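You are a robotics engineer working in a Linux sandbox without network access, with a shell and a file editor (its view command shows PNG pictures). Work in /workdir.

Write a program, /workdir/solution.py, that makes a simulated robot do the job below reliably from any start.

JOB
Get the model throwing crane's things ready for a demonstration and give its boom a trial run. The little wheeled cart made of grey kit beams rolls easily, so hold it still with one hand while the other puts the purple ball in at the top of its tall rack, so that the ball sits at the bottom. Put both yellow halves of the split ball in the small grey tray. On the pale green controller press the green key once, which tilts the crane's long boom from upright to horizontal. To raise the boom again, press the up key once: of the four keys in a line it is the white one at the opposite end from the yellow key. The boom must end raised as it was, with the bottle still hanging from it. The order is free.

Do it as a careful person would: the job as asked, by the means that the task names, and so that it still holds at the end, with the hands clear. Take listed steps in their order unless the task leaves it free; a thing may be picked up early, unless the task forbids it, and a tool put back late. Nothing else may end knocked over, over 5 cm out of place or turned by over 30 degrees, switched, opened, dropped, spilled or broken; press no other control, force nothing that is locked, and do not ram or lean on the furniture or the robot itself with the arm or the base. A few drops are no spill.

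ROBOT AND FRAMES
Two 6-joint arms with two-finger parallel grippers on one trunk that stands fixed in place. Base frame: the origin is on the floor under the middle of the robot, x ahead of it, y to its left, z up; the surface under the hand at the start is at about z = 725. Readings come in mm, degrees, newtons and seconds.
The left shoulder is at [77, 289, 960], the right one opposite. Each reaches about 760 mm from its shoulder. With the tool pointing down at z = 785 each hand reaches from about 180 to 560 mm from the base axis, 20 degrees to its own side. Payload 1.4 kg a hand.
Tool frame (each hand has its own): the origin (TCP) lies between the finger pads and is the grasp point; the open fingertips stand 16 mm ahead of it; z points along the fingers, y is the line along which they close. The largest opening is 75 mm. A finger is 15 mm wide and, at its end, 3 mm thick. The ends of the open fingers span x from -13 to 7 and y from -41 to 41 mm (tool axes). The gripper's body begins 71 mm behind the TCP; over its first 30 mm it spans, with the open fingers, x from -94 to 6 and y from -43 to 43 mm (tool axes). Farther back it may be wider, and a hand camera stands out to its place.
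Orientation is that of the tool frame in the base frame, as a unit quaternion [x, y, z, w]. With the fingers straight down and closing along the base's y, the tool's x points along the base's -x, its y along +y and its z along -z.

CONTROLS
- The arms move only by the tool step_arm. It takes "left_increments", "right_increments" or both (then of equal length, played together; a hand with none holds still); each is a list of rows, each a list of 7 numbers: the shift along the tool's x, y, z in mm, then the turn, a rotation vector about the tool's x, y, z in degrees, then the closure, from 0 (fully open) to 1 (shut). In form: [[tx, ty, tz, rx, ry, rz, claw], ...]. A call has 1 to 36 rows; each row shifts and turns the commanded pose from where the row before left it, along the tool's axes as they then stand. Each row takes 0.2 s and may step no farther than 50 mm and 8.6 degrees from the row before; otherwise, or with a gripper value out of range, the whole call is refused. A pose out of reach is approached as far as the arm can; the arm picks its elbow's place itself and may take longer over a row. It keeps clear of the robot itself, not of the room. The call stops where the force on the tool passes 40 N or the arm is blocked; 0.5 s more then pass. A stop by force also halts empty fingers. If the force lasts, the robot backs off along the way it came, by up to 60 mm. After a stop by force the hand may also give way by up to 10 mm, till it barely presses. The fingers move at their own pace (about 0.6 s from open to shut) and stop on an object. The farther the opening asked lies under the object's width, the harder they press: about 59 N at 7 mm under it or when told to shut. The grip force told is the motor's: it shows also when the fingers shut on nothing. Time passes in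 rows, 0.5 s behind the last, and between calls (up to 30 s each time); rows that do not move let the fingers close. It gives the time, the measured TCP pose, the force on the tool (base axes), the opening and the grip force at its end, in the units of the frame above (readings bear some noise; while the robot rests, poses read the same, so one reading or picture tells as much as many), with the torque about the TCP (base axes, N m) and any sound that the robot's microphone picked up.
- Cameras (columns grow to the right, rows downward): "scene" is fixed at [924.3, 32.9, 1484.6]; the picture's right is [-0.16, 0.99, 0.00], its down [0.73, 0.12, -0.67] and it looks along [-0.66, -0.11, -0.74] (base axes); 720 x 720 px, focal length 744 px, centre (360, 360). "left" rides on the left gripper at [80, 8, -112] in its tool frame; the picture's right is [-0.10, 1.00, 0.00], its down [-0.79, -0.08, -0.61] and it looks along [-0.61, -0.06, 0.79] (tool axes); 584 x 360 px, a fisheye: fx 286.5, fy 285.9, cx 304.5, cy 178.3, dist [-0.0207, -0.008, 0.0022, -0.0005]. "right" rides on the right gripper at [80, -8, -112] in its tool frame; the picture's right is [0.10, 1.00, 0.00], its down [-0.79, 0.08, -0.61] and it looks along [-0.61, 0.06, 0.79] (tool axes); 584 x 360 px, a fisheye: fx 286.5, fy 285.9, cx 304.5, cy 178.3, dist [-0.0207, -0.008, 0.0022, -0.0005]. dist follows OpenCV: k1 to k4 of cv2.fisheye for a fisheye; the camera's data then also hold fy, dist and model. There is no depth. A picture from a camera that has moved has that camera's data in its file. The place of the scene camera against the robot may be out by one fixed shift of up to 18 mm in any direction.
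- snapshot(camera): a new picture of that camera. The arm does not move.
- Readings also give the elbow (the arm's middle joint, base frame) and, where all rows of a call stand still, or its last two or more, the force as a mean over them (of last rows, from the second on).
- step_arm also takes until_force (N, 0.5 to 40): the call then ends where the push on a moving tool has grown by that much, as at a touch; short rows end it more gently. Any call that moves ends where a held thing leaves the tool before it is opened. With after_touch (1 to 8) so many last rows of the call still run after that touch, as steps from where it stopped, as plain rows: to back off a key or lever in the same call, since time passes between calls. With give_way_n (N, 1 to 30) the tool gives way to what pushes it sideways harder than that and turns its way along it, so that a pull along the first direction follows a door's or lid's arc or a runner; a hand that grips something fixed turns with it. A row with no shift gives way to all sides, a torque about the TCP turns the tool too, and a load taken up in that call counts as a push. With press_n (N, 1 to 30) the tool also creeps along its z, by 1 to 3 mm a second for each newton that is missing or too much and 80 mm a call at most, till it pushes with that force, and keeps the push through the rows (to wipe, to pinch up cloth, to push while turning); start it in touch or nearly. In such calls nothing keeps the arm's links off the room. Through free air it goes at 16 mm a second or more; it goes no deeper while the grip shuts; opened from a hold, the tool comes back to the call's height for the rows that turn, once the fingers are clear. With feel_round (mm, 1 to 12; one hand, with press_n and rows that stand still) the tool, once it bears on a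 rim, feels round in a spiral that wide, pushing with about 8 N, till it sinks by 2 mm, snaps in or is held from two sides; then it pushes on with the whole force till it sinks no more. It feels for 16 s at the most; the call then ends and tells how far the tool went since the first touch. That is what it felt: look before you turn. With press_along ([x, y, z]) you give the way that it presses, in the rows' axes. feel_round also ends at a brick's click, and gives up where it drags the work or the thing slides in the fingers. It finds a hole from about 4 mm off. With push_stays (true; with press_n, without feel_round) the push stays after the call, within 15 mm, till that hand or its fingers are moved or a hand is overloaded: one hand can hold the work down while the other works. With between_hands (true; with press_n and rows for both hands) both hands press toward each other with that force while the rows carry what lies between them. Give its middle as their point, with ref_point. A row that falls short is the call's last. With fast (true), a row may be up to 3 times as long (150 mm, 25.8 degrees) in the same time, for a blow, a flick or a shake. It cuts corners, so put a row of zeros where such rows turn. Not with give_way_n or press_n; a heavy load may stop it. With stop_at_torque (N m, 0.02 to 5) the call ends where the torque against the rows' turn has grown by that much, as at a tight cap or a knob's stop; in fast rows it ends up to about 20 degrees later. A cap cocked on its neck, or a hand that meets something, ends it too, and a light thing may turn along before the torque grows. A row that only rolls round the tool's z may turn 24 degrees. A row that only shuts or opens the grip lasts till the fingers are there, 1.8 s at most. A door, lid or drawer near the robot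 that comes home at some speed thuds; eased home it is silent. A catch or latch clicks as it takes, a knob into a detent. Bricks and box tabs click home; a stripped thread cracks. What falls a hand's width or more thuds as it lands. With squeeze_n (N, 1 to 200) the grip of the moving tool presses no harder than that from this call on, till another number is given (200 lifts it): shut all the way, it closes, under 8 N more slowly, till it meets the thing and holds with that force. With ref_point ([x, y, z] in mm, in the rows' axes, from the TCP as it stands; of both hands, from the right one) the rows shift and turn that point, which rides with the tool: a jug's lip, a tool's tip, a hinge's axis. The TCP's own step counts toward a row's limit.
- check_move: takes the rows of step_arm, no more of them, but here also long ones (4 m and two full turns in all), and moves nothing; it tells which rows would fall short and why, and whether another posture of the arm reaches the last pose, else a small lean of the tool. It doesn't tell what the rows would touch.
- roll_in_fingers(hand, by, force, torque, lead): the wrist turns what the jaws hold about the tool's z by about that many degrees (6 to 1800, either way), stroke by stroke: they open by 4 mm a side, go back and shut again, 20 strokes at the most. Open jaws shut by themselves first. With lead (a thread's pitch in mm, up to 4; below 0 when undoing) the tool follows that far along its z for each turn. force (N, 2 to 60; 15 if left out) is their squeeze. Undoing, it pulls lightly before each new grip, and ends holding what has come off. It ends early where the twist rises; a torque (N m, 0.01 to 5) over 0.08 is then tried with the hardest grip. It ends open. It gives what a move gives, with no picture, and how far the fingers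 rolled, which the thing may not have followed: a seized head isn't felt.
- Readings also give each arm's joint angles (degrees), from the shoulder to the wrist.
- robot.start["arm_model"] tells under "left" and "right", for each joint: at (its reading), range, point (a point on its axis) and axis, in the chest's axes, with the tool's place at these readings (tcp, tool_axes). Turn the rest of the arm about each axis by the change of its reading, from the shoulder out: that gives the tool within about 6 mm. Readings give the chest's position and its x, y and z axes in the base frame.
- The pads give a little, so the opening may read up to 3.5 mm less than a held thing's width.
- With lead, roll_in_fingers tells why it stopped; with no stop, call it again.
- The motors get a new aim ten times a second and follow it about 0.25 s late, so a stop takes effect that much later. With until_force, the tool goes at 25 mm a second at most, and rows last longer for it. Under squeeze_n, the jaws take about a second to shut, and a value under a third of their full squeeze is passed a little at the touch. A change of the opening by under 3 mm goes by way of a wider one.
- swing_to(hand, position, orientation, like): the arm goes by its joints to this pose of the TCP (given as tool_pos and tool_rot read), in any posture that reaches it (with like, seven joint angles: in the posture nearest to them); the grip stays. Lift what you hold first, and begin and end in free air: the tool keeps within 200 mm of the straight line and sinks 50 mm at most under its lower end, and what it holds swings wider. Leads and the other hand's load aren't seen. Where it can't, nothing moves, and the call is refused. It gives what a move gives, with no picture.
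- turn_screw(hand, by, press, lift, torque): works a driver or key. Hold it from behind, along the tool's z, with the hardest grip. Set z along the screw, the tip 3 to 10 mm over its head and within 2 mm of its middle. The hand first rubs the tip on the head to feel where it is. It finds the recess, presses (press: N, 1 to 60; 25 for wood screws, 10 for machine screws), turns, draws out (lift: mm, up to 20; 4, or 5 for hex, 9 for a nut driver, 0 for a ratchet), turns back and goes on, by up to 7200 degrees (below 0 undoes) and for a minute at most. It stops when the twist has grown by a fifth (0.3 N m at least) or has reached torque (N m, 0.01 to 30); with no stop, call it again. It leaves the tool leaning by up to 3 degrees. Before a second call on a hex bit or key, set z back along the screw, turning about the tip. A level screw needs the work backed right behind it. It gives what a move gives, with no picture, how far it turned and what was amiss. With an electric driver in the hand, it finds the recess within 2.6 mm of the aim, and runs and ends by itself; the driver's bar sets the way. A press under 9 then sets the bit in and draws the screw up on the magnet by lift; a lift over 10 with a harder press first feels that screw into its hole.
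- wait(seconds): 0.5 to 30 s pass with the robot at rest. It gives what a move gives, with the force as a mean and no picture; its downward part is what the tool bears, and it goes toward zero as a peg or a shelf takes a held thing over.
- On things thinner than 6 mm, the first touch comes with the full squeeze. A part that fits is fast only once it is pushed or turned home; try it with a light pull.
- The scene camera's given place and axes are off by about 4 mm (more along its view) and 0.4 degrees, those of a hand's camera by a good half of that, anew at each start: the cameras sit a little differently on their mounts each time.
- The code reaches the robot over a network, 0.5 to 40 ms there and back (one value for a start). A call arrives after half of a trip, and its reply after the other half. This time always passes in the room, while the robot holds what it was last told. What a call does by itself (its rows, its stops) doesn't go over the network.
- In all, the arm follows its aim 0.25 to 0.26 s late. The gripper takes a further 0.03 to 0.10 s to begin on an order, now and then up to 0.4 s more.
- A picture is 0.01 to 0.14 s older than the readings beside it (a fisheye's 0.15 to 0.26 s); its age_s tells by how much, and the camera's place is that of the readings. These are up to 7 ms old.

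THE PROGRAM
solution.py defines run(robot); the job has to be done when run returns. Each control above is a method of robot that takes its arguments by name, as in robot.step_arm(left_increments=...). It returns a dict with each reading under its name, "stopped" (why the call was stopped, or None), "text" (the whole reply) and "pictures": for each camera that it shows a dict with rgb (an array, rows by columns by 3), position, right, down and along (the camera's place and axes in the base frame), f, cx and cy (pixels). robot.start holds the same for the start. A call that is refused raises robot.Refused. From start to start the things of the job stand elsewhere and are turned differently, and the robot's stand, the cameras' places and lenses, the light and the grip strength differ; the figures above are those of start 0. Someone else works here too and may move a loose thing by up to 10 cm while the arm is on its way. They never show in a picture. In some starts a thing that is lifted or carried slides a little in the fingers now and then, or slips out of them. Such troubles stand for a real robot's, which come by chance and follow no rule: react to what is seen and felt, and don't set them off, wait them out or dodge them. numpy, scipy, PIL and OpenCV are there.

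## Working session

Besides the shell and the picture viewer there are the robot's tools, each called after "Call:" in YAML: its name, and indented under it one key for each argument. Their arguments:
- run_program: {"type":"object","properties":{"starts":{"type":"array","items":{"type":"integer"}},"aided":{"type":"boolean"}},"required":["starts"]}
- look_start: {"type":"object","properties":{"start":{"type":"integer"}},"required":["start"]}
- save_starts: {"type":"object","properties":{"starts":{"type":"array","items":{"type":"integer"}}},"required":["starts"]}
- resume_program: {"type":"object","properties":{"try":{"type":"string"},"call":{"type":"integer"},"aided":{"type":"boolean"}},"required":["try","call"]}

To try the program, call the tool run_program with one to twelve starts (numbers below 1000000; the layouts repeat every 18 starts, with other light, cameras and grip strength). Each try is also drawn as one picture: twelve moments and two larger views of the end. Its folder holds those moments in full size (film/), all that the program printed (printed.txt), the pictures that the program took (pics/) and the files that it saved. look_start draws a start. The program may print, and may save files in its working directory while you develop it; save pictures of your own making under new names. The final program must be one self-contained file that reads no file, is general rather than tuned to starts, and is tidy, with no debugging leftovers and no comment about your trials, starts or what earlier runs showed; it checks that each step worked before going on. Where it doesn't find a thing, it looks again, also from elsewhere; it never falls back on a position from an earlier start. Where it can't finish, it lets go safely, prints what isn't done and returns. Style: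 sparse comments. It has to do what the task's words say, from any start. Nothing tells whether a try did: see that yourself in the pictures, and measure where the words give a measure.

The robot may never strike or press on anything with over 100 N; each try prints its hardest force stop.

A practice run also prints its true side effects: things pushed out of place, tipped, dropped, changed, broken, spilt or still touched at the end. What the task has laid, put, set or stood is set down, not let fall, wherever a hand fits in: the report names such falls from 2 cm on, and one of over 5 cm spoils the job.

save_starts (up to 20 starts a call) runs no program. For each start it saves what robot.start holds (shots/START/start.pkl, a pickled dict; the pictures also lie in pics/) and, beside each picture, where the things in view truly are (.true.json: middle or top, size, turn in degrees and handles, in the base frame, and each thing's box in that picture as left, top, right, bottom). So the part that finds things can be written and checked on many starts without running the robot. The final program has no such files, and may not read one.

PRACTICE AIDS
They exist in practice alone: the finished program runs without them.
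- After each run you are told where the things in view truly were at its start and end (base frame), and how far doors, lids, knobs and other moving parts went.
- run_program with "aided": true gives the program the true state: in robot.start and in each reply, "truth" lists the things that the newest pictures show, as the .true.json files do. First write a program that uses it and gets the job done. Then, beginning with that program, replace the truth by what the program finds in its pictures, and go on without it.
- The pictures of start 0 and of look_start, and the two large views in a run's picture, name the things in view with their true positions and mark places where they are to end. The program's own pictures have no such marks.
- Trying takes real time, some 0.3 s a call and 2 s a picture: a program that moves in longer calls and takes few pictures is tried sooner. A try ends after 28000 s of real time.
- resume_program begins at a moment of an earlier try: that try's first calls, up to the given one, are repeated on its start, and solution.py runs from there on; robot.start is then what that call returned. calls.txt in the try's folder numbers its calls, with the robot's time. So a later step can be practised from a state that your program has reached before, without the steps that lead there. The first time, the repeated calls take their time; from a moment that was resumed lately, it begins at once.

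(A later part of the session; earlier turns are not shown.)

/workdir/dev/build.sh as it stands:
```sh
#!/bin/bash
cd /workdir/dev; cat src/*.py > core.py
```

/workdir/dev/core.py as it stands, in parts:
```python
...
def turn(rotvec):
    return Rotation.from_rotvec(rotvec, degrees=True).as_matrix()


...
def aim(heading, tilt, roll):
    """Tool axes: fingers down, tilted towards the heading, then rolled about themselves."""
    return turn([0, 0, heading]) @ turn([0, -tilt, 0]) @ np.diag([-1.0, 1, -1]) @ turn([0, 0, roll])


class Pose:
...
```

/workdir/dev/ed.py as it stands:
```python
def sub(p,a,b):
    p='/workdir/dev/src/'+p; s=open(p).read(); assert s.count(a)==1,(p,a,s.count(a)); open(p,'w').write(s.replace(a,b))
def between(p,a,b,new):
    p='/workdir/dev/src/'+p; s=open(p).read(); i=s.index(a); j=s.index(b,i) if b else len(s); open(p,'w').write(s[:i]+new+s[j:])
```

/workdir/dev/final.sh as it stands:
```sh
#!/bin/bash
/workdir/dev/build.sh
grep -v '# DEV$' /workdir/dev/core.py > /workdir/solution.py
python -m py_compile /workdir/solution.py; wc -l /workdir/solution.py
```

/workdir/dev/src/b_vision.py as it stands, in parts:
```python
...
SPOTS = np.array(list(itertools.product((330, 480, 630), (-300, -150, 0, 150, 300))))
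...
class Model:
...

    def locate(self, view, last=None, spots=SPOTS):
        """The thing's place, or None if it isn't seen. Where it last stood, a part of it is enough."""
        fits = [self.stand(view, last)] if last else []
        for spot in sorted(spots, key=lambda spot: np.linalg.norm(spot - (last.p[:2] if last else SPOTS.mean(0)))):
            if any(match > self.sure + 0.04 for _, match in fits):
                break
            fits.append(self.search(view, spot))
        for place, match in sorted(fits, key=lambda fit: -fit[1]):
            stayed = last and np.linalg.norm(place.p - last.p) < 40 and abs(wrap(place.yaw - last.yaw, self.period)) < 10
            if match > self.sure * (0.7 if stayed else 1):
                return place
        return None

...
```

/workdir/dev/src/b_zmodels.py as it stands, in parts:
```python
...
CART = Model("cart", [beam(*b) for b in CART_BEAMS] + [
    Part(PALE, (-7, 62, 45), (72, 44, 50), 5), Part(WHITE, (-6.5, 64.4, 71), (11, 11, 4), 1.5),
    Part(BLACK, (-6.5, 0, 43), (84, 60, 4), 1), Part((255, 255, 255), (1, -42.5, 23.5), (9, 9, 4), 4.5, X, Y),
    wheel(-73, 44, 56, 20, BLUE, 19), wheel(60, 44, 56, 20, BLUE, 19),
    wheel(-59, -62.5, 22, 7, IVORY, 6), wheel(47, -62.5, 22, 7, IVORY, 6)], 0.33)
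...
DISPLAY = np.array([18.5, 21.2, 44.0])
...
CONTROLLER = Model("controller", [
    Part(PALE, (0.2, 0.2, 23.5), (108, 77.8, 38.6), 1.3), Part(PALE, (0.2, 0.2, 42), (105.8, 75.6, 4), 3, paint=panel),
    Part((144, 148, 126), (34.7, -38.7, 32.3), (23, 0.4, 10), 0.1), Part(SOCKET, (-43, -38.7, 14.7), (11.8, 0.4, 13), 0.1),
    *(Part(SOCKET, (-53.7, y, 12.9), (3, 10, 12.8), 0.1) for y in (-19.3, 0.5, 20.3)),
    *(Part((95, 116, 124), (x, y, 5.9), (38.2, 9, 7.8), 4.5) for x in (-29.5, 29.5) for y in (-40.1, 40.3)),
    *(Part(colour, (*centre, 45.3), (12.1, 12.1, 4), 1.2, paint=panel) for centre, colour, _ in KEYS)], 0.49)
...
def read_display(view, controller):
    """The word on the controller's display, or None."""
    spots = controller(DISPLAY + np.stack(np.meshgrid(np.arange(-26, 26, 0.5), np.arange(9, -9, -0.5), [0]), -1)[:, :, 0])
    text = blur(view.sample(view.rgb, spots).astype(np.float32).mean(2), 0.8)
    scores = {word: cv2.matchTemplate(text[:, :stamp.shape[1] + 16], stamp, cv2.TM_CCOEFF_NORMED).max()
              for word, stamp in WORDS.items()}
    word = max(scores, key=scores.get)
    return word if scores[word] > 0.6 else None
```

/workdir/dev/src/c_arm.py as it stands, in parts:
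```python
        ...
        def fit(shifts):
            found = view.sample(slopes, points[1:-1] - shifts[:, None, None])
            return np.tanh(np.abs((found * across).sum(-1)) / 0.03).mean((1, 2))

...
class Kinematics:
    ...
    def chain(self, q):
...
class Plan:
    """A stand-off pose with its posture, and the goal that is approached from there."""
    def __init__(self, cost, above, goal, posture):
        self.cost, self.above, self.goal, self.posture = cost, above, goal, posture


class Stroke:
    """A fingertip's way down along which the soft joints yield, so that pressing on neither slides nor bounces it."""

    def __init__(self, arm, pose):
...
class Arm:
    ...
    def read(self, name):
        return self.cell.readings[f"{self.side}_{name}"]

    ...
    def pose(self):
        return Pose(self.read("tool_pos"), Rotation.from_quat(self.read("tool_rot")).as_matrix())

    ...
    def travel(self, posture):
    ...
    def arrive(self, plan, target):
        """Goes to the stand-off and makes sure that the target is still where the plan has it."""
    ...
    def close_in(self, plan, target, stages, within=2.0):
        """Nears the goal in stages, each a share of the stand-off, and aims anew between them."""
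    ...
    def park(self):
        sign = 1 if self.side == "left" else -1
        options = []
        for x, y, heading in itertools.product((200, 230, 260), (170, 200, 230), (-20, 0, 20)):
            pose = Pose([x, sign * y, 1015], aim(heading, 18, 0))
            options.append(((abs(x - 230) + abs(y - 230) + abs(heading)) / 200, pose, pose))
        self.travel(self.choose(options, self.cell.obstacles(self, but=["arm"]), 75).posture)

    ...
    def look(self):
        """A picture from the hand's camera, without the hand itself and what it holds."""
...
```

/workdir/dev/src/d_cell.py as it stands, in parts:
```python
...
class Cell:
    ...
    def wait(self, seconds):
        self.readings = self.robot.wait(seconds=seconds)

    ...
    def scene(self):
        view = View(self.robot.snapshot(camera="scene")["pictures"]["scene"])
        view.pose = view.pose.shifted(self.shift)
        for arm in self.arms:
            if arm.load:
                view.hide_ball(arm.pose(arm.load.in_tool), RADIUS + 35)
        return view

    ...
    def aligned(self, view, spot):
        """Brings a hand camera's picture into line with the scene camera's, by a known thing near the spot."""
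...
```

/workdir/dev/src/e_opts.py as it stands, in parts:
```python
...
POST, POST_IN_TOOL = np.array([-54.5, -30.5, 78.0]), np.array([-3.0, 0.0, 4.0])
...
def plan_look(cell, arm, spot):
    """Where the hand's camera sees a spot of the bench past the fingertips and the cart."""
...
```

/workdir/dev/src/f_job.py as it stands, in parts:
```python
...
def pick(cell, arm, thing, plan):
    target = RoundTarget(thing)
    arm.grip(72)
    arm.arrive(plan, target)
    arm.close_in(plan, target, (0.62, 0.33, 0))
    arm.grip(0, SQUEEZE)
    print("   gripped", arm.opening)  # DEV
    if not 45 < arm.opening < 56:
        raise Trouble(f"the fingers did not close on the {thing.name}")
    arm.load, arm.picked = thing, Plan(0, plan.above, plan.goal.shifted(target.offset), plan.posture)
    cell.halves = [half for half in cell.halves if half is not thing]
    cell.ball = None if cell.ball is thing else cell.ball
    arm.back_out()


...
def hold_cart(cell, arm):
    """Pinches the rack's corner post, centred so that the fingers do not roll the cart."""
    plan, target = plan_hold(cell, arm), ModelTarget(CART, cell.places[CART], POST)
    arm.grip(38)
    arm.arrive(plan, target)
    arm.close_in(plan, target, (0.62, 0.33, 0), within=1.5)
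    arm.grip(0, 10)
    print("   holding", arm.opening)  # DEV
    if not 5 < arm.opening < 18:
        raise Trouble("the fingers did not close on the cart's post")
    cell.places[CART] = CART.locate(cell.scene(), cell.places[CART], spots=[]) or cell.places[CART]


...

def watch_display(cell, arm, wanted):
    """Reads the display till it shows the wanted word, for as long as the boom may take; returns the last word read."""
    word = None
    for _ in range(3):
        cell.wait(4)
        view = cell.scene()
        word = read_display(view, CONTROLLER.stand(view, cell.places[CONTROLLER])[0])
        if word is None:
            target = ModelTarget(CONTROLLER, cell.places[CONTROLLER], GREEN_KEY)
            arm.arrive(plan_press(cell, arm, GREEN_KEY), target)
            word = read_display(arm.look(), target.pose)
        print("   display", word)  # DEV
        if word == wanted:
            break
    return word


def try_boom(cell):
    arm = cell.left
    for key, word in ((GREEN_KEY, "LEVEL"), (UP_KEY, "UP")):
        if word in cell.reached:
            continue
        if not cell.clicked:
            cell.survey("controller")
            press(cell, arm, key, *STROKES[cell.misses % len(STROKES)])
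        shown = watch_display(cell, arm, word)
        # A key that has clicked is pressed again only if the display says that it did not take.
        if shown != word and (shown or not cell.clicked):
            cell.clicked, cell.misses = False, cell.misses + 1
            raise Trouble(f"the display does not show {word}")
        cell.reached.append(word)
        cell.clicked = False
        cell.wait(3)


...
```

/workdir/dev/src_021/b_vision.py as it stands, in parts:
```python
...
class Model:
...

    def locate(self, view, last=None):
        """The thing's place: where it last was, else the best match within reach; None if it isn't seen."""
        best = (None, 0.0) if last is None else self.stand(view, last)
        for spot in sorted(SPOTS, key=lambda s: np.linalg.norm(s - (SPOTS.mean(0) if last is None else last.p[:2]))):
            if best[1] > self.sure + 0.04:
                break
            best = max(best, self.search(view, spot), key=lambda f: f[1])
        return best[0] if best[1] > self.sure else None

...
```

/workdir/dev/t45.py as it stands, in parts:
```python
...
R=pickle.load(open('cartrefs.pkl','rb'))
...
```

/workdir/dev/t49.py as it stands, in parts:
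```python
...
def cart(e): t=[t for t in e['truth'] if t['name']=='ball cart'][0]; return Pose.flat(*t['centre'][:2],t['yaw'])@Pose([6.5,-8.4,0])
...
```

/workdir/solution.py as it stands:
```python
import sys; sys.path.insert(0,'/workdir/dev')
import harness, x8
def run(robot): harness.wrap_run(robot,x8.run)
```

```bash
cd /workdir/dev; cat src/d_cell.py src/e_opts.py; cat ed.py brief.sh
```

```text
# ---------------------------------------------------------------- the bench

WORLD = Pose([0, 0, 0])
BENCH = Box(WORLD, (-900, -900, 0), (1500, 900, TABLE))
STAND = [Box(WORLD, (-150, -420, 0), (150, 420, 885)), Box.rod((0, 0, 885), (0, 0, 1400), 45)]
UNSEEN = [Box(WORLD, (440, -900, 0), (1500, 900, 1500)), Box(WORLD, (300, -900, 0), (440, -250, 1150)),
          Box(WORLD, (300, 300, 0), (440, 900, 1150))]
BODIES = {
    CART: [((-59, -40, 0), (49, 44, 163)), ((-22, 26, 160), (18, 35, 178)), ((32, -28, 160), (48, 3, 213)),
           ((-43, 40, 0), (31, 87, 74)), ((-84, 16, 0), (72, 72, 57)), ((-65, -75, 0), (52, -38, 32)),
           ((40, 15, 55), (62, 82, 97))],
    CONTROLLER: [((-56, -45, 0), (56, 45, 47))],
    TRAY: [((-70, -43, 0), (70, -40, 35)), ((-70, 40, 0), (70, 43, 35)),
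           ((-70, -43, 0), (-67, 43, 35)), ((67, -43, 0), (70, 43, 35))]}
SEAT = np.array([0.0, -6.0, 71.0])


def fixtures(controller):
    """What stands around the controller: the crane with its cable and the room that its boom sweeps, and the printer."""
    crane = controller @ Pose([-251, -232, 0], turn([0, 0, 74]))
    cable = controller([(-72, -32, 13), (-121, -132, 80), (-157, -200, 143), (-188, -239, 167)])
    printer = controller @ Pose([380, -61, 0], turn([0, 0, 77]))
    return ([Box(crane, (-260, -62, -200), (420, 62, 260), 8), Box(crane, (-260, -30, 0), (800, 30, 750), 15),
             Box(crane, (-40, -100, 0), (100, 0, 20)), Box(printer, (0, -450, 0), (450, 0, 410), 8)]
            + [Box.rod(a, b, 10) for a, b in zip(cable, cable[1:])])


def in_tray(tray, centre):
    return (np.abs(tray.inverse()(centre) - [0, 0, 15]) < [58, 32, 35]).all()


def in_rack(view, cart):
    """Whether the picture shows the ball at the bottom of the rack."""
    rows, columns = np.nonzero(coloured(view, PURPLE))
    towards = cart(SEAT) - view.pose.p
    gap = np.linalg.norm(np.cross(view.rays(np.c_[columns, rows]), towards), axis=1)
    disc = np.pi * (RADIUS * view.focal[0] / np.linalg.norm(towards)) ** 2
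    return (gap < RADIUS + 8).sum() > max(0.08 * disc, 0.85 * (gap < 2.5 * RADIUS).sum())


class Cell:
    """The robot and what it knows of the bench."""

    def __init__(self, robot):
        self.robot, self.readings = robot, robot.start
        self.arms = self.left, self.right = Arm(self, "left"), Arm(self, "right")
        self.places, self.anchor = {}, None
        self.shift, self.sightings = np.zeros(3), 0
        self.ball, self.racked = None, False
        self.halves, self.stowed, self.hints = [], [], []
        self.reached, self.clicked, self.misses = [], False, 0

    def step(self, **arguments):
        self.readings = self.robot.step_arm(**arguments)
        self.clicked |= "click" in self.readings.get("heard", "")
        return self.readings["stopped"]

    def wait(self, seconds):
        self.readings = self.robot.wait(seconds=seconds)

    def recentre(self, offset):
        """Corrects the scene camera's place, and all that it has shown, by what a hand has seen from close by."""
        self.sightings += 1
        by = offset * [1, 1, 0] / self.sightings
        self.shift = self.shift + by
        self.places = {model: place.shifted(by) for model, place in self.places.items()}
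        self.anchor = self.anchor.shifted(by)
        for thing in filter(None, [self.ball, *self.halves]):
            thing.centre = thing.centre + by

    def carrier(self, name):
        return next((arm for arm in self.arms if arm.load and arm.load.name == name), None)

    def boxes(self, thing):
        if isinstance(thing, Model):
            return [Box(self.places[thing], low, high) for low, high in BODIES[thing]]
        if thing.opens > 0:
            return [Box.rod(thing.centre - 12 * UP + [x, y, 0], thing.centre - 12 * UP - [x, y, 0], 12)
                    for x, y in ((14, 0), (10, 10), (0, 14), (-10, 10))]
        return [Box.rod(thing.centre, thing.centre, RADIUS)]

    def obstacles(self, arm, but=()):
        stowed = [Round(self.places[TRAY](at), 1, 1) for at in self.stowed]
        things = [thing for thing in [*self.places, self.ball, *self.halves, *stowed] if thing and thing not in but]
        boxes = STAND + [box for thing in things for box in self.boxes(thing)]
        boxes += fixtures(self.anchor) if self.anchor else UNSEEN
        if CART not in self.places:
            boxes.append(Box(WORLD, (200, -500, 0), (900, 500, TABLE + 215)))
        if "arm" not in but:
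            boxes += (self.right if arm is self.left else self.left).outline()
        return boxes + [BENCH] * (BENCH not in but)

    def scene(self):
        view = View(self.robot.snapshot(camera="scene")["pictures"]["scene"])
        view.pose = view.pose.shifted(self.shift)
        for arm in self.arms:
            if arm.load:
                view.hide_ball(arm.pose(arm.load.in_tool), RADIUS + 35)
        return view

    def views(self):
        """Pictures for as long as more are wanted: the scene camera's, then the hands' of likely spots and of the rest."""
        yield self.scene()
        for arm in self.arms:
            arm.park()
        yield self.scene()
        for spot in self.hints + [np.array([x, y, TABLE]) for x in (440, 580) for y in (80, -80, -240, 240)]:
            plan, arm = min(((plan_look(self, arm, spot), arm) for arm in self.arms), key=lambda way: way[0].cost)
            print("     look", spot, arm.side, round(plan.cost, 1))  # DEV
            if plan.cost < 15:
                arm.travel(plan.posture)
                view = self.aligned(arm.look(), spot)
                arm.park()
                yield view

    def aligned(self, view, spot):
        """Brings a hand camera's picture into line with the scene camera's, by a known thing near the spot."""
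        for model, place in sorted(self.places.items(), key=lambda item: np.linalg.norm(item[1].p - spot)):
            pose, match = model.track(view_for(model, view), place)
            print("     align", model.name, round(match, 2), pose.p - place.p, rotvec(pose.R @ place.R.T))  # DEV
            if match > model.sure + 0.1 and np.linalg.norm(rotvec(pose.R @ place.R.T)) < 9:
                view.pose = place @ pose.inverse() @ view.pose
                break
        return view

    def survey(self, *wanted):
        """Looks the bench over till the wanted things are seen, and notes where all that is seen stands."""
        missing = {*wanted, *(model.name for model in BODIES if model not in self.places)}
        missing -= {arm.load.name for arm in self.arms if arm.load}
        for view in self.views():
            self.hints = []
            for name, note in (*((model.name, partial(self.note_place, model)) for model in BODIES),
                               ("ball", self.note_ball), ("half", self.note_halves)):
                if name in missing or view.dist is None:
                    seen, hints = note(view)
                    missing -= {name} if seen else set()
                    self.hints += hints if name in missing else []
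            self.anchor = self.anchor or self.places.get(CONTROLLER)
            print("   survey", missing, {m.name[:4]: (*p.p[:2].round().astype(int).tolist(), round(p.yaw)) for m, p in self.places.items()}, self.ball and self.ball.centre, self.racked, *[f"{h.centre}{h.opens}" for h in self.halves], "in", *self.stowed)  # DEV
            if not missing:
                return
        raise Trouble("cannot find the " + " and the ".join(sorted(missing)))

    # Each of these returns whether the view has shown its thing, and else where a closer look is worth while.

    def note_place(self, model, view):
        last = self.places.get(model)
        place = model.locate(view_for(model, view), last)
        if place:
            self.places[model] = place
        return place is not None, [last.p] if last else []

    def note_ball(self, view):
        found = find_rounds(view, PURPLE, [0])[:1]
        support = found[0].support if found else 0
        if support < 0.8 and CART in self.places and in_rack(view, self.places[CART]):
            self.ball, self.racked = None, True
        elif support > (0.8 if self.racked else 0.6):
            self.ball, self.racked = found[0], False
        return self.racked or support > 0.6, [ball.centre for ball in found or filter(None, [self.ball])]

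    def note_halves(self, view):
        tray, free = self.places.get(TRAY), 2 - any(arm.load and arm.load.opens for arm in self.arms)
        found = find_rounds(view, GOLD, [1, -1])[:free]
        inside = [half for half in found if tray and in_tray(tray, half.centre)]
        outside = [half for half in found if half not in inside]
        self.halves = [half for half in outside if half.support > 0.55]
        if len(inside) > len(self.stowed) or len(inside) + len(self.halves) == free:
            self.stowed = [tray.inverse()(half.centre) for half in inside]
        del self.stowed[free - len(self.halves):]
        return bool(self.halves) or len(self.stowed) == free, [half.centre for half in outside] + ([tray.p] if tray else [])


# ---------------------------------------------------------------- ways to reach things

POST, POST_IN_TOOL = np.array([-54.5, -30.5, 78.0]), np.array([-3.0, 0.0, 4.0])
MOUTH = np.array([0.0, 0.0, 197.0])


def option(cost, R, point, in_tool, back):
    """Puts a point of the tool on a point of the room, coming from a stand-off."""
    goal = Pose(point - R @ in_tool, R)
    return cost, goal.shifted(back), goal


def plan_look(cell, arm, spot):
    """Where the hand's camera sees a spot of the bench past the fingertips and the cart."""
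    options, screens = [], cell.boxes(CART) if CART in cell.places else []
    for heading, tilt, roll, gap in itertools.product(range(-60, 61, 20), range(0, 61, 15), range(-90, 91, 45), (170, 250, 340)):
        _, pose, _ = option(0, aim(arm.heading_to(spot) + heading, tilt, roll), spot, gap * Z, 0)
        sight = np.linspace(spot, pose(arm.mount.p), 12)
        hidden = sum((box.distance(sight) < 25).mean() for box in screens)
        options.append((0.02 * tilt + 0.01 * gap + 5 * hidden, pose, pose))
    return arm.choose(options, cell.obstacles(arm), arm.opening)


def plan_pick(cell, arm, thing):
    options, ahead = [], arm.heading_to(thing.centre)
    if thing.opens:
        ways = itertools.product(range(-120, 121, 8), range(-10, 51, 5), range(-20, 21, 10))
    else:
        ways = itertools.product(range(-90, 41, 13), range(0, 46, 9), range(-120, 121, 15))
    for heading, tilt, roll in ways:
        R = aim(ahead + heading, tilt, roll)
        if abs(R[2, 1]) < (0.2 if thing.opens >= 0 else 0.05):
            cost = abs(tilt - 8) * (0.08 if thing.opens < 0 else 0.02) + 30 * R[2, 1] ** 2
            options.append(option(cost, R, thing.centre, thing.in_tool, 30 * UP - 55 * R[:, 2]))
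    return arm.choose(options, cell.obstacles(arm, but=[thing, BENCH]), 72, cell.boxes(thing) + [BENCH])


def plan_stow(cell, arm, half, picked):
    """Where in the tray the half goes, leaning little from how it lay when it was picked."""
    options, tray = [], cell.places[TRAY]
    for heading, tilt, roll in itertools.product(range(-120, 121, 10), range(-5, 46, 5), (-20, 0, 20)):
        R = aim(arm.heading_to(tray.p) + heading, tilt, roll)
        lean = np.degrees(np.arccos(np.clip(R[2] @ picked.R[2], -1, 1)))
        for slot in np.array([(x, 0, 6.0 if half.opens < 0 else 31.0) for x in (-31, 31)]):
            crowding = sum(max(0, 56 - np.linalg.norm((slot - at)[:2])) for at in cell.stowed)
            cost = 0.02 * abs(tilt - 5) + 30 * R[2, 1] ** 2 + (max(0, lean - 12) / 15) ** 2 + 0.3 * crowding
            options.append(option(cost, R, tray(slot), half.in_tool, 75 * UP - 10 * R[:, 2]))
    return arm.choose(options, cell.obstacles(arm, but=[half, BENCH]), 60, [BENCH], loaded=False)


def plan_hold(cell, arm):
    options, cart = [], cell.places[CART]
    for skew, tilt in itertools.product(range(0, 61, 5), range(50, 76, 5)):
        R = aim(cart.yaw + skew, tilt, 0)
        options.append(option(0.03 * skew + 0.05 * abs(tilt - 65), R, cart(POST), POST_IN_TOOL, -80 * R[:, 2]))
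    return arm.choose(options, cell.obstacles(arm, but=[CART]), 36, cell.boxes(CART))


def plan_drop(cell, arm):
    options, mouth = [], cell.places[CART](MOUTH)
    for heading, tilt, roll in itertools.product(range(-60, 61, 15), range(0, 41, 8), range(-90, 91, 15)):
        R = aim(arm.heading_to(mouth) + heading, tilt, roll)
        if abs(R[2, 1]) < 0.3 and (tilt or not heading):
            options.append(option(0.02 * tilt + 2 * abs(R[2, 1]), R, mouth, arm.load.in_tool, 65 * UP))
    return arm.choose(options, cell.obstacles(arm), 62)


def plan_press(cell, arm, key):
    """The shut fingers lean so that the camera beside them sees the keys and the display."""
    options, controller = [], cell.places[CONTROLLER]
    for heading, tilt in itertools.product(range(-25, 26, 5), range(25, 66, 3)):
        R = aim(arm.heading_to(controller(key)) + heading, tilt, 90)
        options.append(option(0.03 * tilt, R, controller(key), FINGERTIP, 65 * UP - 20 * R[:, 2]))
    return arm.choose(options, cell.obstacles(arm, but=[CONTROLLER]), 0, cell.boxes(CONTROLLER))
def sub(p,a,b):
    p='/workdir/dev/src/'+p; s=open(p).read(); assert s.count(a)==1,(p,a,s.count(a)); open(p,'w').write(s.replace(a,b))
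def between(p,a,b,new):
    p='/workdir/dev/src/'+p; s=open(p).read(); i=s.index(a); j=s.index(b,i) if b else len(s); open(p,'w').write(s[:i]+new+s[j:])
#!/bin/bash
r=$1; shift
for s in "$@"; do echo "--- $s"; grep -v "survey\|sight\|^real\|^calls" /workdir/runs/${r}_start$s/out.txt | sed -e 's/array//g' -e 's/  */ /g' -e "s/None \['heard: \(.*\)'\]/\1/" | cut -c1-110 | tr '\n' '|'; echo; done
```

```bash
cd /workdir/dev; ./final.sh; cp -r src src_025; grep -n "DEV\|print(" /workdir/solution.py
```

```text
1381 /workdir/solution.py
1360:        print(f"{step.__name__}: {trouble}")
1381:    print("Not done: " + "; ".join(undone) if undone else "All done.")
```

Call:
run_program:
  starts: [203,208]

```text
start 203: the program ran to its end; ended at 313 s after 143 calls; force stops 0; side effects: none; picture: runs/026_start203/film.png
truly, at the start (base frame, mm): ball cart middle [367.0, -137.0, 834.0], turned -128.0 degrees; plastic ball middle [524.0, -240.0, 751.0], turned 93.0 degrees; cart ball rack top [356.0, -136.0, 770.0], turned -128.0 degrees; half of a split ball middle [541.0, 159.0, 738.0], turned -81.0 degrees; grey scrap tray top [431.0, 78.0, 728.0], turned -135.0 degrees; half of a split ball middle [477.0, -16.0, 738.0], turned 46.0 degrees; level key middle [640.0, 30.0, 770.0], slid to -0.0 (shut 0.0, open 2.0); up key middle [652.0, 52.0, 770.0], slid to -0.0 (shut 0.0, open 2.0); ball gate middle [332.0, -114.0, 781.0], turned to 0.0 degrees (shut 0.0, open 95.0); cart lamp key middle [411.0, -172.0, 796.0], slid to -0.0 (shut 0.0, open 2.0); cart front wheel middle [278.0, -135.0, 736.0], turned to 0.0 degrees (shut 0.0, open 360.0); cart wheel middle [354.0, -212.0, 753.0], turned to 0.0 degrees (shut 0.0, open 360.0); cart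 front wheel middle [343.0, -51.0, 736.0], turned to 0.0 degrees (shut 0.0, open 360.0); cart wheel middle [436.0, -106.0, 753.0], turned to 0.0 degrees (shut 0.0, open 360.0); scrap tray middle [431.0, 78.0, 742.0], turned -135.0 degrees; printer front flap middle [279.0, -456.0, 935.0], turned to -0.0 degrees (shut 0.0, open 88.0)
truly, at the end (base frame, mm): ball cart middle [366.0, -138.0, 834.0], turned -127.0 degrees; plastic ball middle [357.0, -138.0, 796.0], turned -171.0 degrees; cart ball rack top [356.0, -138.0, 770.0], turned -127.0 degrees; half of a split ball middle [451.0, 103.0, 742.0], turned -126.0 degrees; grey scrap tray top [431.0, 78.0, 728.0], turned -135.0 degrees; half of a split ball middle [409.0, 58.0, 742.0], turned 0.0 degrees; level key middle [640.0, 30.0, 770.0], slid to -0.0 (shut 0.0, open 2.0); up key middle [652.0, 52.0, 770.0], slid to -0.0 (shut 0.0, open 2.0); printer front flap middle [279.0, -456.0, 935.0], turned to -0.0 degrees (shut 0.0, open 88.0); ball gate middle [332.0, -116.0, 781.0], turned to 0.0 degrees (shut 0.0, open 95.0); cart lamp key middle [411.0, -172.0, 796.0], slid to -0.0 (shut 0.0, open 2.0); cart wheel middle [354.0, -213.0, 753.0], turned to -1.8 degrees (shut 0.0, open 360.0); cart front wheel middle [277.0, -138.0, 736.0], turned to 0.3 degrees (shut 0.0, open 360.0); cart front wheel middle [342.0, -52.0, 736.0], turned to 5.4 degrees (shut 0.0, open 360.0); cart wheel middle [435.0, -106.0, 753.0], turned to 4.4 degrees (shut 0.0, open 360.0); scrap tray middle [431.0, 78.0, 742.0], turned -135.0 degrees
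truly, parts that move: level key slides from 0 (shut) to 2 (open) mm: -0 at the start, -0 to 2 on the way, -0 at the end; up key slides from 0 (shut) to 2 (open) mm: -0 at the start, -0 to 2 on the way, -0 at the end; ball gate turns from 0 (shut) to 95 (open) degrees: 0 at the start, 0 to 0 on the way, 0 at the end; cart lamp key slides from 0 (shut) to 2 (open) mm: -0 at the start, -0 to -0 on the way, -0 at the end; cart front wheel turns from 0 (shut) to 360 (open) degrees: 0 at the start, 0 to 0 on the way, -0 at the end; cart wheel turns from 0 (shut) to 360 (open) degrees: 0 at the start, 0 to 0 on the way, -0 at the end; cart front wheel turns from 0 (shut) to 360 (open) degrees: 0 at the start, 0 to 0.1 on the way, 0.1 at the end; cart wheel turns from 0 (shut) to 360 (open) degrees: 0 at the start, 0 to 0 on the way, 0 at the end
All done.

start 208: the program ran to its end; ended at 326 s after 163 calls; force stops 0; side effects: none; picture: runs/026_start208/film.png
truly, at the start (base frame, mm): ball cart middle [396.0, -152.0, 834.0], turned -114.0 degrees; plastic ball middle [543.0, -283.0, 751.0], turned -32.0 degrees; cart ball rack top [386.0, -154.0, 770.0], turned -114.0 degrees; half of a split ball middle [506.0, 163.0, 738.0], turned -144.0 degrees; grey scrap tray top [440.0, 96.0, 728.0], turned 138.0 degrees; half of a split ball middle [511.0, -62.0, 738.0], turned 69.0 degrees; level key middle [640.0, 30.0, 770.0], slid to -0.0 (shut 0.0, open 2.0); up key middle [652.0, 52.0, 770.0], slid to -0.0 (shut 0.0, open 2.0); ball gate middle [357.0, -138.0, 781.0], turned to 0.0 degrees (shut 0.0, open 95.0); cart lamp key middle [447.0, -175.0, 796.0], slid to -0.0 (shut 0.0, open 2.0); cart wheel middle [401.0, -227.0, 753.0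], turned to 0.0 degrees (shut 0.0, open 360.0); cart front wheel middle [309.0, -171.0, 736.0], turned to 0.0 degrees (shut 0.0, open 360.0); cart wheel middle [456.0, -105.0, 753.0], turned to 0.0 degrees (shut 0.0, open 360.0); cart front wheel middle [353.0, -73.0, 736.0], turned to 0.0 degrees (shut 0.0, open 360.0); printer front flap middle [279.0, -456.0, 935.0], turned to -0.0 degrees (shut 0.0, open 88.0); scrap tray middle [440.0, 96.0, 742.0], turned 138.0 degrees
truly, at the end (base frame, mm): ball cart middle [393.0, -151.0, 834.0], turned -114.0 degrees; plastic ball middle [381.0, -152.0, 796.0], turned 93.0 degrees; cart ball rack top [382.0, -153.0, 770.0], turned -114.0 degrees; half of a split ball middle [457.0, 75.0, 742.0], turned 180.0 degrees; grey scrap tray top [438.0, 97.0, 728.0], turned 138.0 degrees; half of a split ball middle [413.0, 126.0, 742.0], turned 93.0 degrees; level key middle [640.0, 30.0, 770.0], slid to -0.0 (shut 0.0, open 2.0); up key middle [652.0, 52.0, 770.0], slid to -0.0 (shut 0.0, open 2.0); printer front flap middle [279.0, -456.0, 935.0], turned to -0.0 degrees (shut 0.0, open 88.0); ball gate middle [354.0, -137.0, 781.0], turned to 0.0 degrees (shut 0.0, open 95.0); cart front wheel middle [306.0, -171.0, 736.0], turned to 15.4 degrees (shut 0.0, open 360.0); cart wheel middle [398.0, -226.0, 753.0], turned to 2.5 degrees (shut 0.0, open 360.0); cart lamp key middle [444.0, -173.0, 796.0], slid to -0.0 (shut 0.0, open 2.0); cart front wheel middle [348.0, -73.0, 736.0], turned to 23.1 degrees (shut 0.0, open 360.0); cart wheel middle [452.0, -104.0, 753.0], turned to 6.2 degrees (shut 0.0, open 360.0); scrap tray middle [438.0, 97.0, 742.0], turned 138.0 degrees
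truly, parts that move: level key slides from 0 (shut) to 2 (open) mm: -0 at the start, -0 to 2 on the way, -0 at the end; up key slides from 0 (shut) to 2 (open) mm: -0 at the start, -0 to 2 on the way, -0 at the end; ball gate turns from 0 (shut) to 95 (open) degrees: 0 at the start, 0 to 0 on the way, 0 at the end; cart lamp key slides from 0 (shut) to 2 (open) mm: -0 at the start, -0 to -0 on the way, -0 at the end; cart wheel turns from 0 (shut) to 360 (open) degrees: 0 at the start, 0 to 0 on the way, 0 at the end; cart front wheel turns from 0 (shut) to 360 (open) degrees: 0 at the start, -2 to 0 on the way, -2 at the end; cart wheel turns from 0 (shut) to 360 (open) degrees: 0 at the start, -0.6 to 0 on the way, -0.6 at the end; cart front wheel turns from 0 (shut) to 360 (open) degrees: 0 at the start, 0 to 0 on the way, 0 at the end
clear_halves: the half is not where it was
All done.
```

View /workdir/runs/026_start208/film.png

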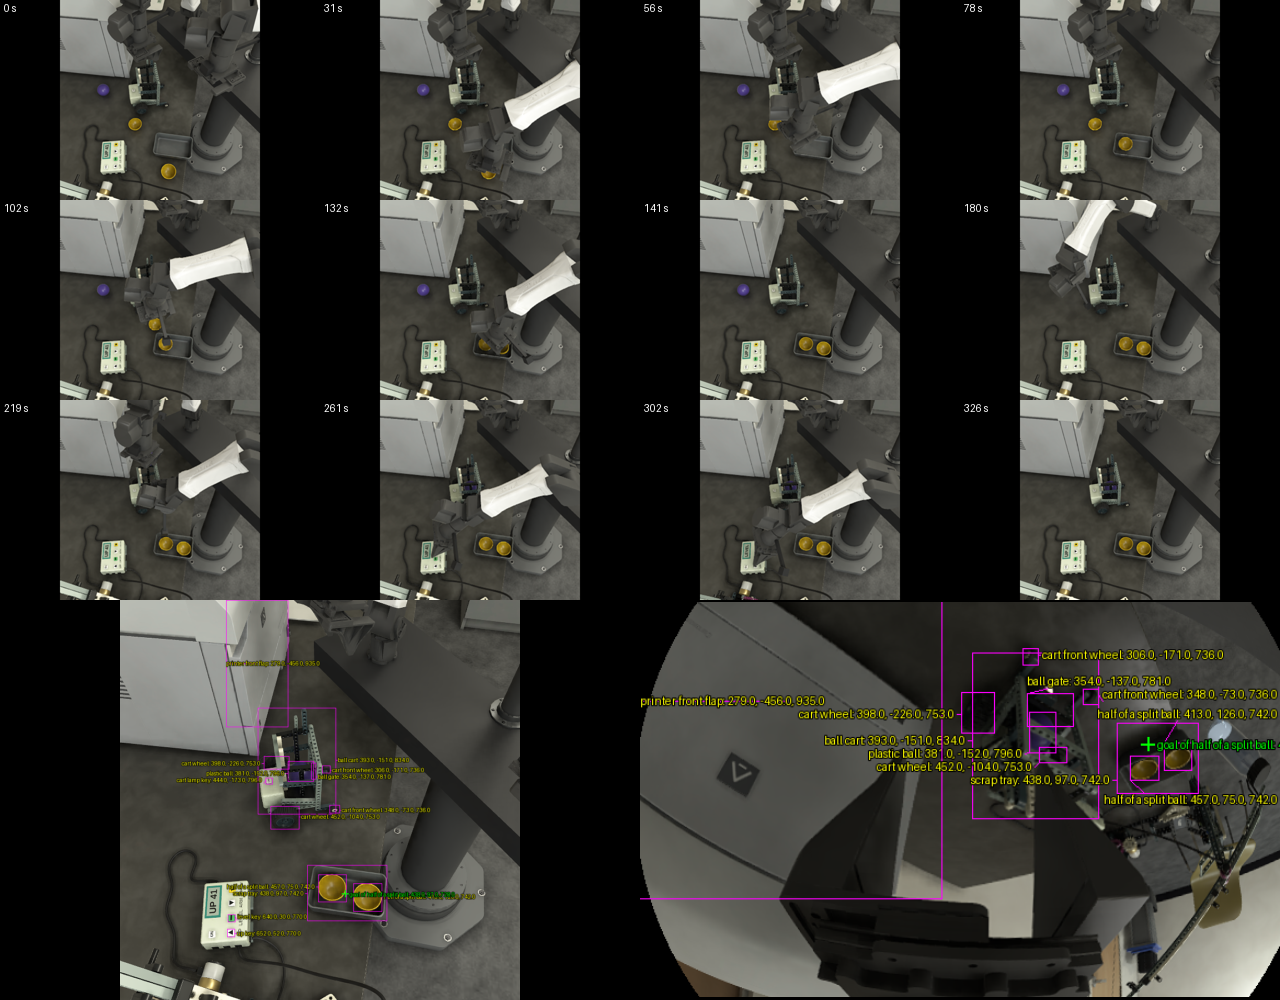

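```bash
cd /workdir; ls runs/026_start208 runs/026_start208/film; cat dev/harness.py dev/fake.py
```

```text
runs/026_start208:
calls.txt
film
film.png
pics
printed.txt
solution.py

runs/026_start208/film:
00_0s.png
01_31s.png
02_56s.png
03_78s.png
04_102s.png
05_132s.png
06_141s.png
07_180s.png
08_219s.png
09_261s.png
10_302s.png
11_326s.png
import sys, pickle, contextlib, traceback, time
import numpy as np
np.set_printoptions(precision=1,suppress=True,linewidth=200)
class Rec:
    """robot proxy that logs every call"""
    def __init__(s,robot): s._r=robot; s.start=robot.start; s.Refused=robot.Refused; s.log=[]; s.last=robot.start; s.tag=''; s.calls=[]
    def __getattr__(s,name):
        def call(**kw):
            r=getattr(s._r,name)(**kw)
            if name=='snapshot':
                s.log.append(dict(cam=kw['camera'],tag=s.tag,pic=r['pictures'][kw['camera']],truth=r.get('truth'),call=len(s.calls)+1,state={k:v for k,v in s.last.items() if k not in('pictures','truth','text','arm_model')}))
            elif 'clock' in r:
                s.last=r
                if r['stopped'] or 'sound' in r['text'] or 'heard' in r['text']: print('  !!',len(s.calls)+1,r['stopped'],[l for l in r['text'].split('\n') if not l.startswith(('left_','right_','chest','clock','left j','right j'))])
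            s.calls.append((name,kw,{k:v for k,v in r.items() if k not in('pictures','truth')}))
            return r
        return call
def wrap_run(robot,fn):
    rec=Rec(robot); t=time.time()
    with open('out.txt','w',buffering=1) as f, contextlib.redirect_stdout(f):
        try: fn(rec)
        except Exception: traceback.print_exc(file=f)
        print('real',round(time.time()-t))
    import cv2
    for e in rec.log: e['pic']=dict(e['pic'],rgb=cv2.imencode('.webp',e['pic']['rgb'],[cv2.IMWRITE_WEBP_QUALITY,101])[1])
    pickle.dump(rec.log,open('log.pkl','wb')); pickle.dump(rec.calls,open('calls.pkl','wb'))
    print(open('out.txt').read()[-150:])
def which(robot):
    import os,re; return int(re.search(r"start(\d+)",os.getcwd()).group(1))
    p=robot.start['pictures']['scene']['position']
    return min(range(18),key=lambda i:np.linalg.norm(pickle.load(open(f'/workdir/shots/{i}/start.pkl','rb'))['pictures']['scene']['position']-p))
from common import *
import core; from core import *
class FakeRobot:
    def __init__(s,i): s.start=load(i)
def set_truth(cell,i):
    T=truth(i); o=off(i); c=T['ball cart'][0]; t=T['scrap tray'][0]
    cell.cart=Pose.flat(*c['centre'][:2],c['yaw'])@Pose([6.5,-8.4,0])
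    cell.controller=Pose.flat(640+o[0],30+o[1],-118.5)@Pose([13.5,11,0]); cell.printer=Pose.flat(408+o[0],-292+o[1],-41.3)
    cell.tray=Pose.flat(*t['centre'][:2],t['yaw'])
    cell.places={CART:cell.cart,CONTROLLER:cell.controller,TRAY:cell.tray}; cell.anchor=cell.controller
    cell.ball=Round(np.array(T['plastic ball'][0]['centre']),0,1); cell.halves=[Round(np.r_[h['centre'][:2],751],1,1) for h in T['half of a split ball']]
def fakecell(i):
    c=Cell(FakeRobot(i)); set_truth(c,i); return c
def setq(cell,arm,q,w=None):
    _,p,R=arm.kin.chain(q[None]); r=dict(cell.readings); s=arm.side
    r[s+'_tool_pos']=p[0]; r[s+'_tool_rot']=Rotation.from_matrix(R[0]).as_quat(); r[s+'_joint angles']=np.insert(q,2,0)
    if w is not None: r[s+'_gripper_width']=w
    cell.readings=r
def desc(R):
    z=R[:,2]; h=bearing(z); t=np.degrees(np.arccos(np.clip(-z[2],-1,1))); r=rotvec(aim(h,t,0).T@R)[2]; return f'h{h:.0f} t{t:.0f} r{r:.0f}'
class Mounts(dict):
    def __missing__(s,k):
        st=load(k[0]); s[k]=find_mount(View(st['pictures'][k[1]]),Pose(st[k[1]+'_tool_pos'],Rotation.from_quat(st[k[1]+'_tool_rot']).as_matrix()),k[1]); return s[k]
MOUNTS=Mounts()
def logview(e,load=None,start=None):
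    """masked View of a logged picture"""
    if e['cam']=='scene': return View(e['pic'])
    class R:
        def snapshot(s,camera): return {'pictures':{camera:e['pic']}}
    class C: robot=R(); readings=e['state']
    a=Arm.__new__(Arm); a.cell=C; a.side=e['cam']; a.load=load; a.mount=MOUNTS[start,a.side] if start is not None else a.pose.inverse()@View(e['pic']).pose; return a.look()
def logpose(e,s=None):
    s=s or e['cam']; st=e['state']; return Pose(st[s+'_tool_pos'],Rotation.from_quat(st[s+'_tool_rot']).as_matrix())

def overlay(v,model,pose,box=None,scale=2):
    u0,v0,u1,v1=box or (0,0,*v.free.shape[::-1]); px=np.stack(np.meshgrid(np.arange(u0,u1,1/scale),np.arange(v0,v1,1/scale)),-1)
    im,gap,_=model.render(pose,v.pose.p,v.rays(px)); pic=gam(lookup(v.rgb,px),.7); free=lookup(v.free,px)>0
    e=cv2.Canny(im.astype(np.uint8),30,60)>0; o=pic.copy(); o[e&free]=(255,0,0); return pic,o
```

```bash
cd /workdir/dev; cat > e9.py <<'E'
from ed import *
# 1 hold
sub('c_arm.py','''        self.cost, self.above, self.goal, self.posture = cost, above, goal, posture
''','''        self.cost, self.above, self.goal, self.posture = cost, above, goal, posture

    def turned(self, spin, about):
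        swing = Pose(about - spin @ about, spin)
        return Plan(self.cost, swing @ self.above, swing @ self.goal, self.posture)
''')
sub('f_job.py','''    arm.arrive(plan, target)
    arm.close_in(plan, target, (0.62, 0.33, 0), within=1.5)
''','''    arm.arrive(plan, target)
    plan = plan.turned(target.pose.R @ target.planned.R.T, target.planned(POST))
    arm.close_in(plan, target, (0.62, 0.33, 0), within=1.5)
''')
sub('f_job.py','''    cell.places[CART] = CART.locate(cell.scene(), cell.places[CART], spots=[]) or cell.places[CART]
''','')
sub('f_job.py','centred so that the fingers do not roll the cart','centred and square to it, so that the fingers do not roll the cart')
sub('e_opts.py','''        R = aim(cart.yaw + skew, tilt, 0)
''','''        R = cart.R @ POST_LEAN @ aim(skew, tilt, 0)
''')
sub('e_opts.py','''POST, POST_IN_TOOL = np.array([-54.5, -30.5, 78.0]), np.array([-3.0, 0.0, 4.0])''',
 '''POST, POST_LEAN, POST_IN_TOOL = np.array([-54.5, -30.5, 78.0]), turn([3.1, 0, 0]), np.array([-3.0, 0.0, 4.0])''')
sub('b_vision.py','def locate(self, view, last=None, spots=SPOTS):','def locate(self, view, last=None):')
sub('b_vision.py','for spot in sorted(spots, key','for spot in sorted(SPOTS, key')
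# 3 look_at
between('d_cell.py','''            plan, arm = min(((plan_look''','''    def aligned''','''            yield from self.looks_at(spot)

    def looks_at(self, spot):
        """A hand camera's picture of a spot, if a hand gets there."""
        plan, arm = min(((plan_look(self, arm, spot), arm) for arm in self.arms), key=lambda way: way[0].cost)
        print("     look", spot, arm.side, round(plan.cost, 1))  # DEV
        if plan.cost < 15:
            arm.travel(plan.posture)
            view = self.aligned(arm.look(), spot)
            arm.park()
            yield view

''')
between('f_job.py','def watch_display','def try_boom','''def watch_display(cell, wanted):
    """Reads the display till it shows the wanted word, for as long as the boom may take; returns the last word read."""
    word, controller = None, cell.places[CONTROLLER]
    for _ in range(3):
        cell.wait(4)
        views = itertools.chain([cell.scene()], cell.looks_at(controller(DISPLAY)))
        word = next(filter(None, (read_display(view, controller) for view in views)), None)
        print("   display", word)  # DEV
        if word == wanted:
            break
    return word


''')
sub('f_job.py','watch_display(cell, arm, word)','watch_display(cell, word)')
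sub('b_zmodels.py','''    spots = controller(DISPLAY''','''    controller, _ = CONTROLLER.fit(view, controller, (2, 1.3, 1.0), view.slack)
    spots = controller(DISPLAY''')
E
python e9.py; ./build.sh; cat t45.py; cat t46.py; cat common.py
```

```text
from fake import *
import multiprocessing as mp,io,contextlib,time,sys; cv2.setNumThreads(0)
R=pickle.load(open('cartrefs.pkl','rb'))
def job(n):
    r,i,k,cam,v,ref,m,tool,g=R[n]; rng=np.random.default_rng(n); P=POST if cam=='left' else MOUTH; res=[]; t0=time.time()
    for j in range(8):
        S=turn(rng.normal(0,3.6,3)); c=tool.p; guess=Pose(c+S@(ref.p-c)+rng.normal(0,9,3),S@ref.R)
        t=ModelTarget(CART,guess,P)
        try:
            with contextlib.redirect_stdout(io.StringIO()): t.sight(v)
            res.append('.' if np.linalg.norm(t.pose(P)-ref(P))<3 else 'W')
        except Trouble: res.append('x')
    v.layers={}
    return cam,''.join(res),time.time()-t0
with mp.Pool(2) as p: O=p.map(job,range(len(R)),1)
for cam in ('left','right'):
    s=' '.join(o[1] for o in O if o[0]==cam); print(cam,s,s.count('x'),s.count('W'),round(np.mean([o[2] for o in O if o[0]==cam])/8,1))
from fake import *
from t1 import why
import multiprocessing as mp,sys; cv2.setNumThreads(0)
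def job(i):
    c=fakecell(i); L,R=c.left,c.right; o=[]
    for b,park in((R,(230,-230,1015)),(L,(230,230,1015))):
        q,_=b.kin.solve(np.array([park],float),aim(0,18,0)[None],b.joints); setq(c,b,q[0])
    def free(t):
        return min(b.distance(t.centre+[0,0,-5]) for b in c.obstacles(L,but=[t,BENCH,'arm']))-26
    halves=c.halves; 
    for t in halves+[c.ball]:
        if t is c.ball: c.halves=[]
        p0=t.centre.copy(); s=f'{t.name[0]}({p0[0]:.0f},{p0[1]:.0f})'
        for a in range(0,360,45):
            t.centre=p0+turn([0,0,a])@[90,0,0]; f=free(t)
            if f<10: s+=' -'; continue
            if t is c.ball:
                P=plan_pick(c,R,t); s+=f' {P.cost:.0f}'+(f'/L{plan_pick(c,L,t).cost:.0f}f{f:.0f}' if P.cost>15 else '')
            else:
                cs=[]
                for arm in (L,R):
                    P=plan_pick(c,arm,t); cs.append((P.cost,plan_stow(c,arm,t,P.goal).cost if P.cost<40 else 0))
                b=min(cs,key=sum); s+=f' {max(b):.0f}'+(f'{np.array(cs).astype(int).tolist()}f{f:.0f}'.replace(' ','') if max(b)>15 else '')
        t.centre=p0; o.append(s)
    return f'{i} '+' | '.join(o)
with mp.Pool(2) as p:
    for s in p.imap(job,eval(sys.argv[1])): print(s,flush=True)
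import pickle, json, numpy as np, glob, os
def load(i): return pickle.load(open(f'/workdir/shots/{i}/start.pkl','rb'))
def truth(i):
    T={}
    for c in ('scene','left','right'):
        for t in json.load(open(f'/workdir/shots/{i}/pics/000_{c}.true.json'))['things']:
            l=T.setdefault(t['name'],[])
            key=t.get('centre',t.get('top'))
            if not any(u.get('centre',u.get('top'))==key for u in l): l.append(t)
    return T
def proj(c,P):
    d=np.asarray(P,float)-np.asarray(c['position']); x,y,z=d@np.asarray(c['right']),d@np.asarray(c['down']),d@np.asarray(c['along'])
    if 'dist' not in c: return np.stack([c['cx']+c['f']*x/z,c['cy']+c['f']*y/z],-1)
    r=np.hypot(x,y); th=np.arctan2(r,z); k=c['dist']; td=th*(1+k[0]*th**2+k[1]*th**4+k[2]*th**6+k[3]*th**8)
    return np.stack([c['cx']+c['f']*td*x/r,c['cy']+c['fy']*td*y/r],-1)
def rays(c,uv):
    uv=np.asarray(uv,float); x=(uv[...,0]-c['cx'])/c['f']; y=(uv[...,1]-c['cy'])/c.get('fy',c['f'])
    if 'dist' in c:
        td=np.hypot(x,y)+1e-9; th=td.copy(); k=c['dist']
        for _ in range(6): th=td/(1+k[0]*th**2+k[1]*th**4+k[2]*th**6+k[3]*th**8)
        v=np.stack([np.sin(th)*x/td,np.sin(th)*y/td,np.cos(th)],-1)
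    else:
        v=np.stack([x,y,np.ones_like(x)],-1); v/=np.linalg.norm(v,axis=-1,keepdims=True)
    return v@np.array([c['right'],c['down'],c['along']])
def onplane(c,uv,z):
    r=rays(c,uv); p=np.asarray(c['position']); return p+r*((z-p[2])/r[...,2:3])
from PIL import Image
import cv2
np.set_printoptions(precision=1,suppress=True,linewidth=200)
def runlog(r):
    d=glob.glob(f'/workdir/runs/{r:03d}_*')[0]
    return pickle.load(open(glob.glob(d+'/**/log.pkl',recursive=True)[0],'rb'))
def gam(im,g=0.6): return (255*(im/255.)**g).astype(np.uint8)
def mont(ims,cols,name='a',scale=1):
    h=max(i.shape[0] for i in ims); w=max(i.shape[1] for i in ims)
    rows=(len(ims)+cols-1)//cols; o=np.zeros((rows*h,cols*w,3),np.uint8)
    for k,i in enumerate(ims):
        if i.ndim==2: i=np.dstack([i]*3)
        o[k//cols*h:k//cols*h+i.shape[0],k%cols*w:k%cols*w+i.shape[1]]=i
    if scale!=1: o=cv2.resize(o,None,fx=scale,fy=scale,interpolation=cv2.INTER_AREA if scale<1 else cv2.INTER_CUBIC)
    Image.fromarray(o).save(f'/workdir/dev/{name}.png')
def off(i): return np.r_[np.array(truth(i)['level key'][0]['centre'][:2])-[640,30],0]
def nomcam(i):
    """scene camera of start i in the nominal bench frame (level key at 640,30)"""
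    s=load(i); c=dict(s['pictures']['scene']); T=truth(i)
    h=cv2.cvtColor(c['rgb'],cv2.COLOR_RGB2HSV); m=(h[...,0]>115)&(h[...,0]<145)&(h[...,1]>80)
    n,l,st,ce=cv2.connectedComponentsWithStats(m.astype(np.uint8)); k=1+np.argmax(st[1:,4])
    c['position']=c['position']-(onplane(c,ce[k],751)-T['plastic ball'][0]['centre'])-off(i); return c
def line(im,c,P,col=(255,0,0)):
    P=np.array(P,float); Q=np.concatenate([np.linspace(a,b,12) for a,b in zip(P[:-1],P[1:])])
    ok=(Q-c['position'])@c['along']>30
    cv2.polylines(im,[proj(c,Q[ok]).round().astype(np.int32)],False,col,1)
def rlog(r,i):
    L=pickle.load(open(f'/workdir/runs/{r:03d}_start{i}/log.pkl','rb'))
    for e in L:
        if e['pic']['rgb'].ndim<3: e['pic']['rgb']=cv2.imdecode(e['pic']['rgb'],1)
    return L
```

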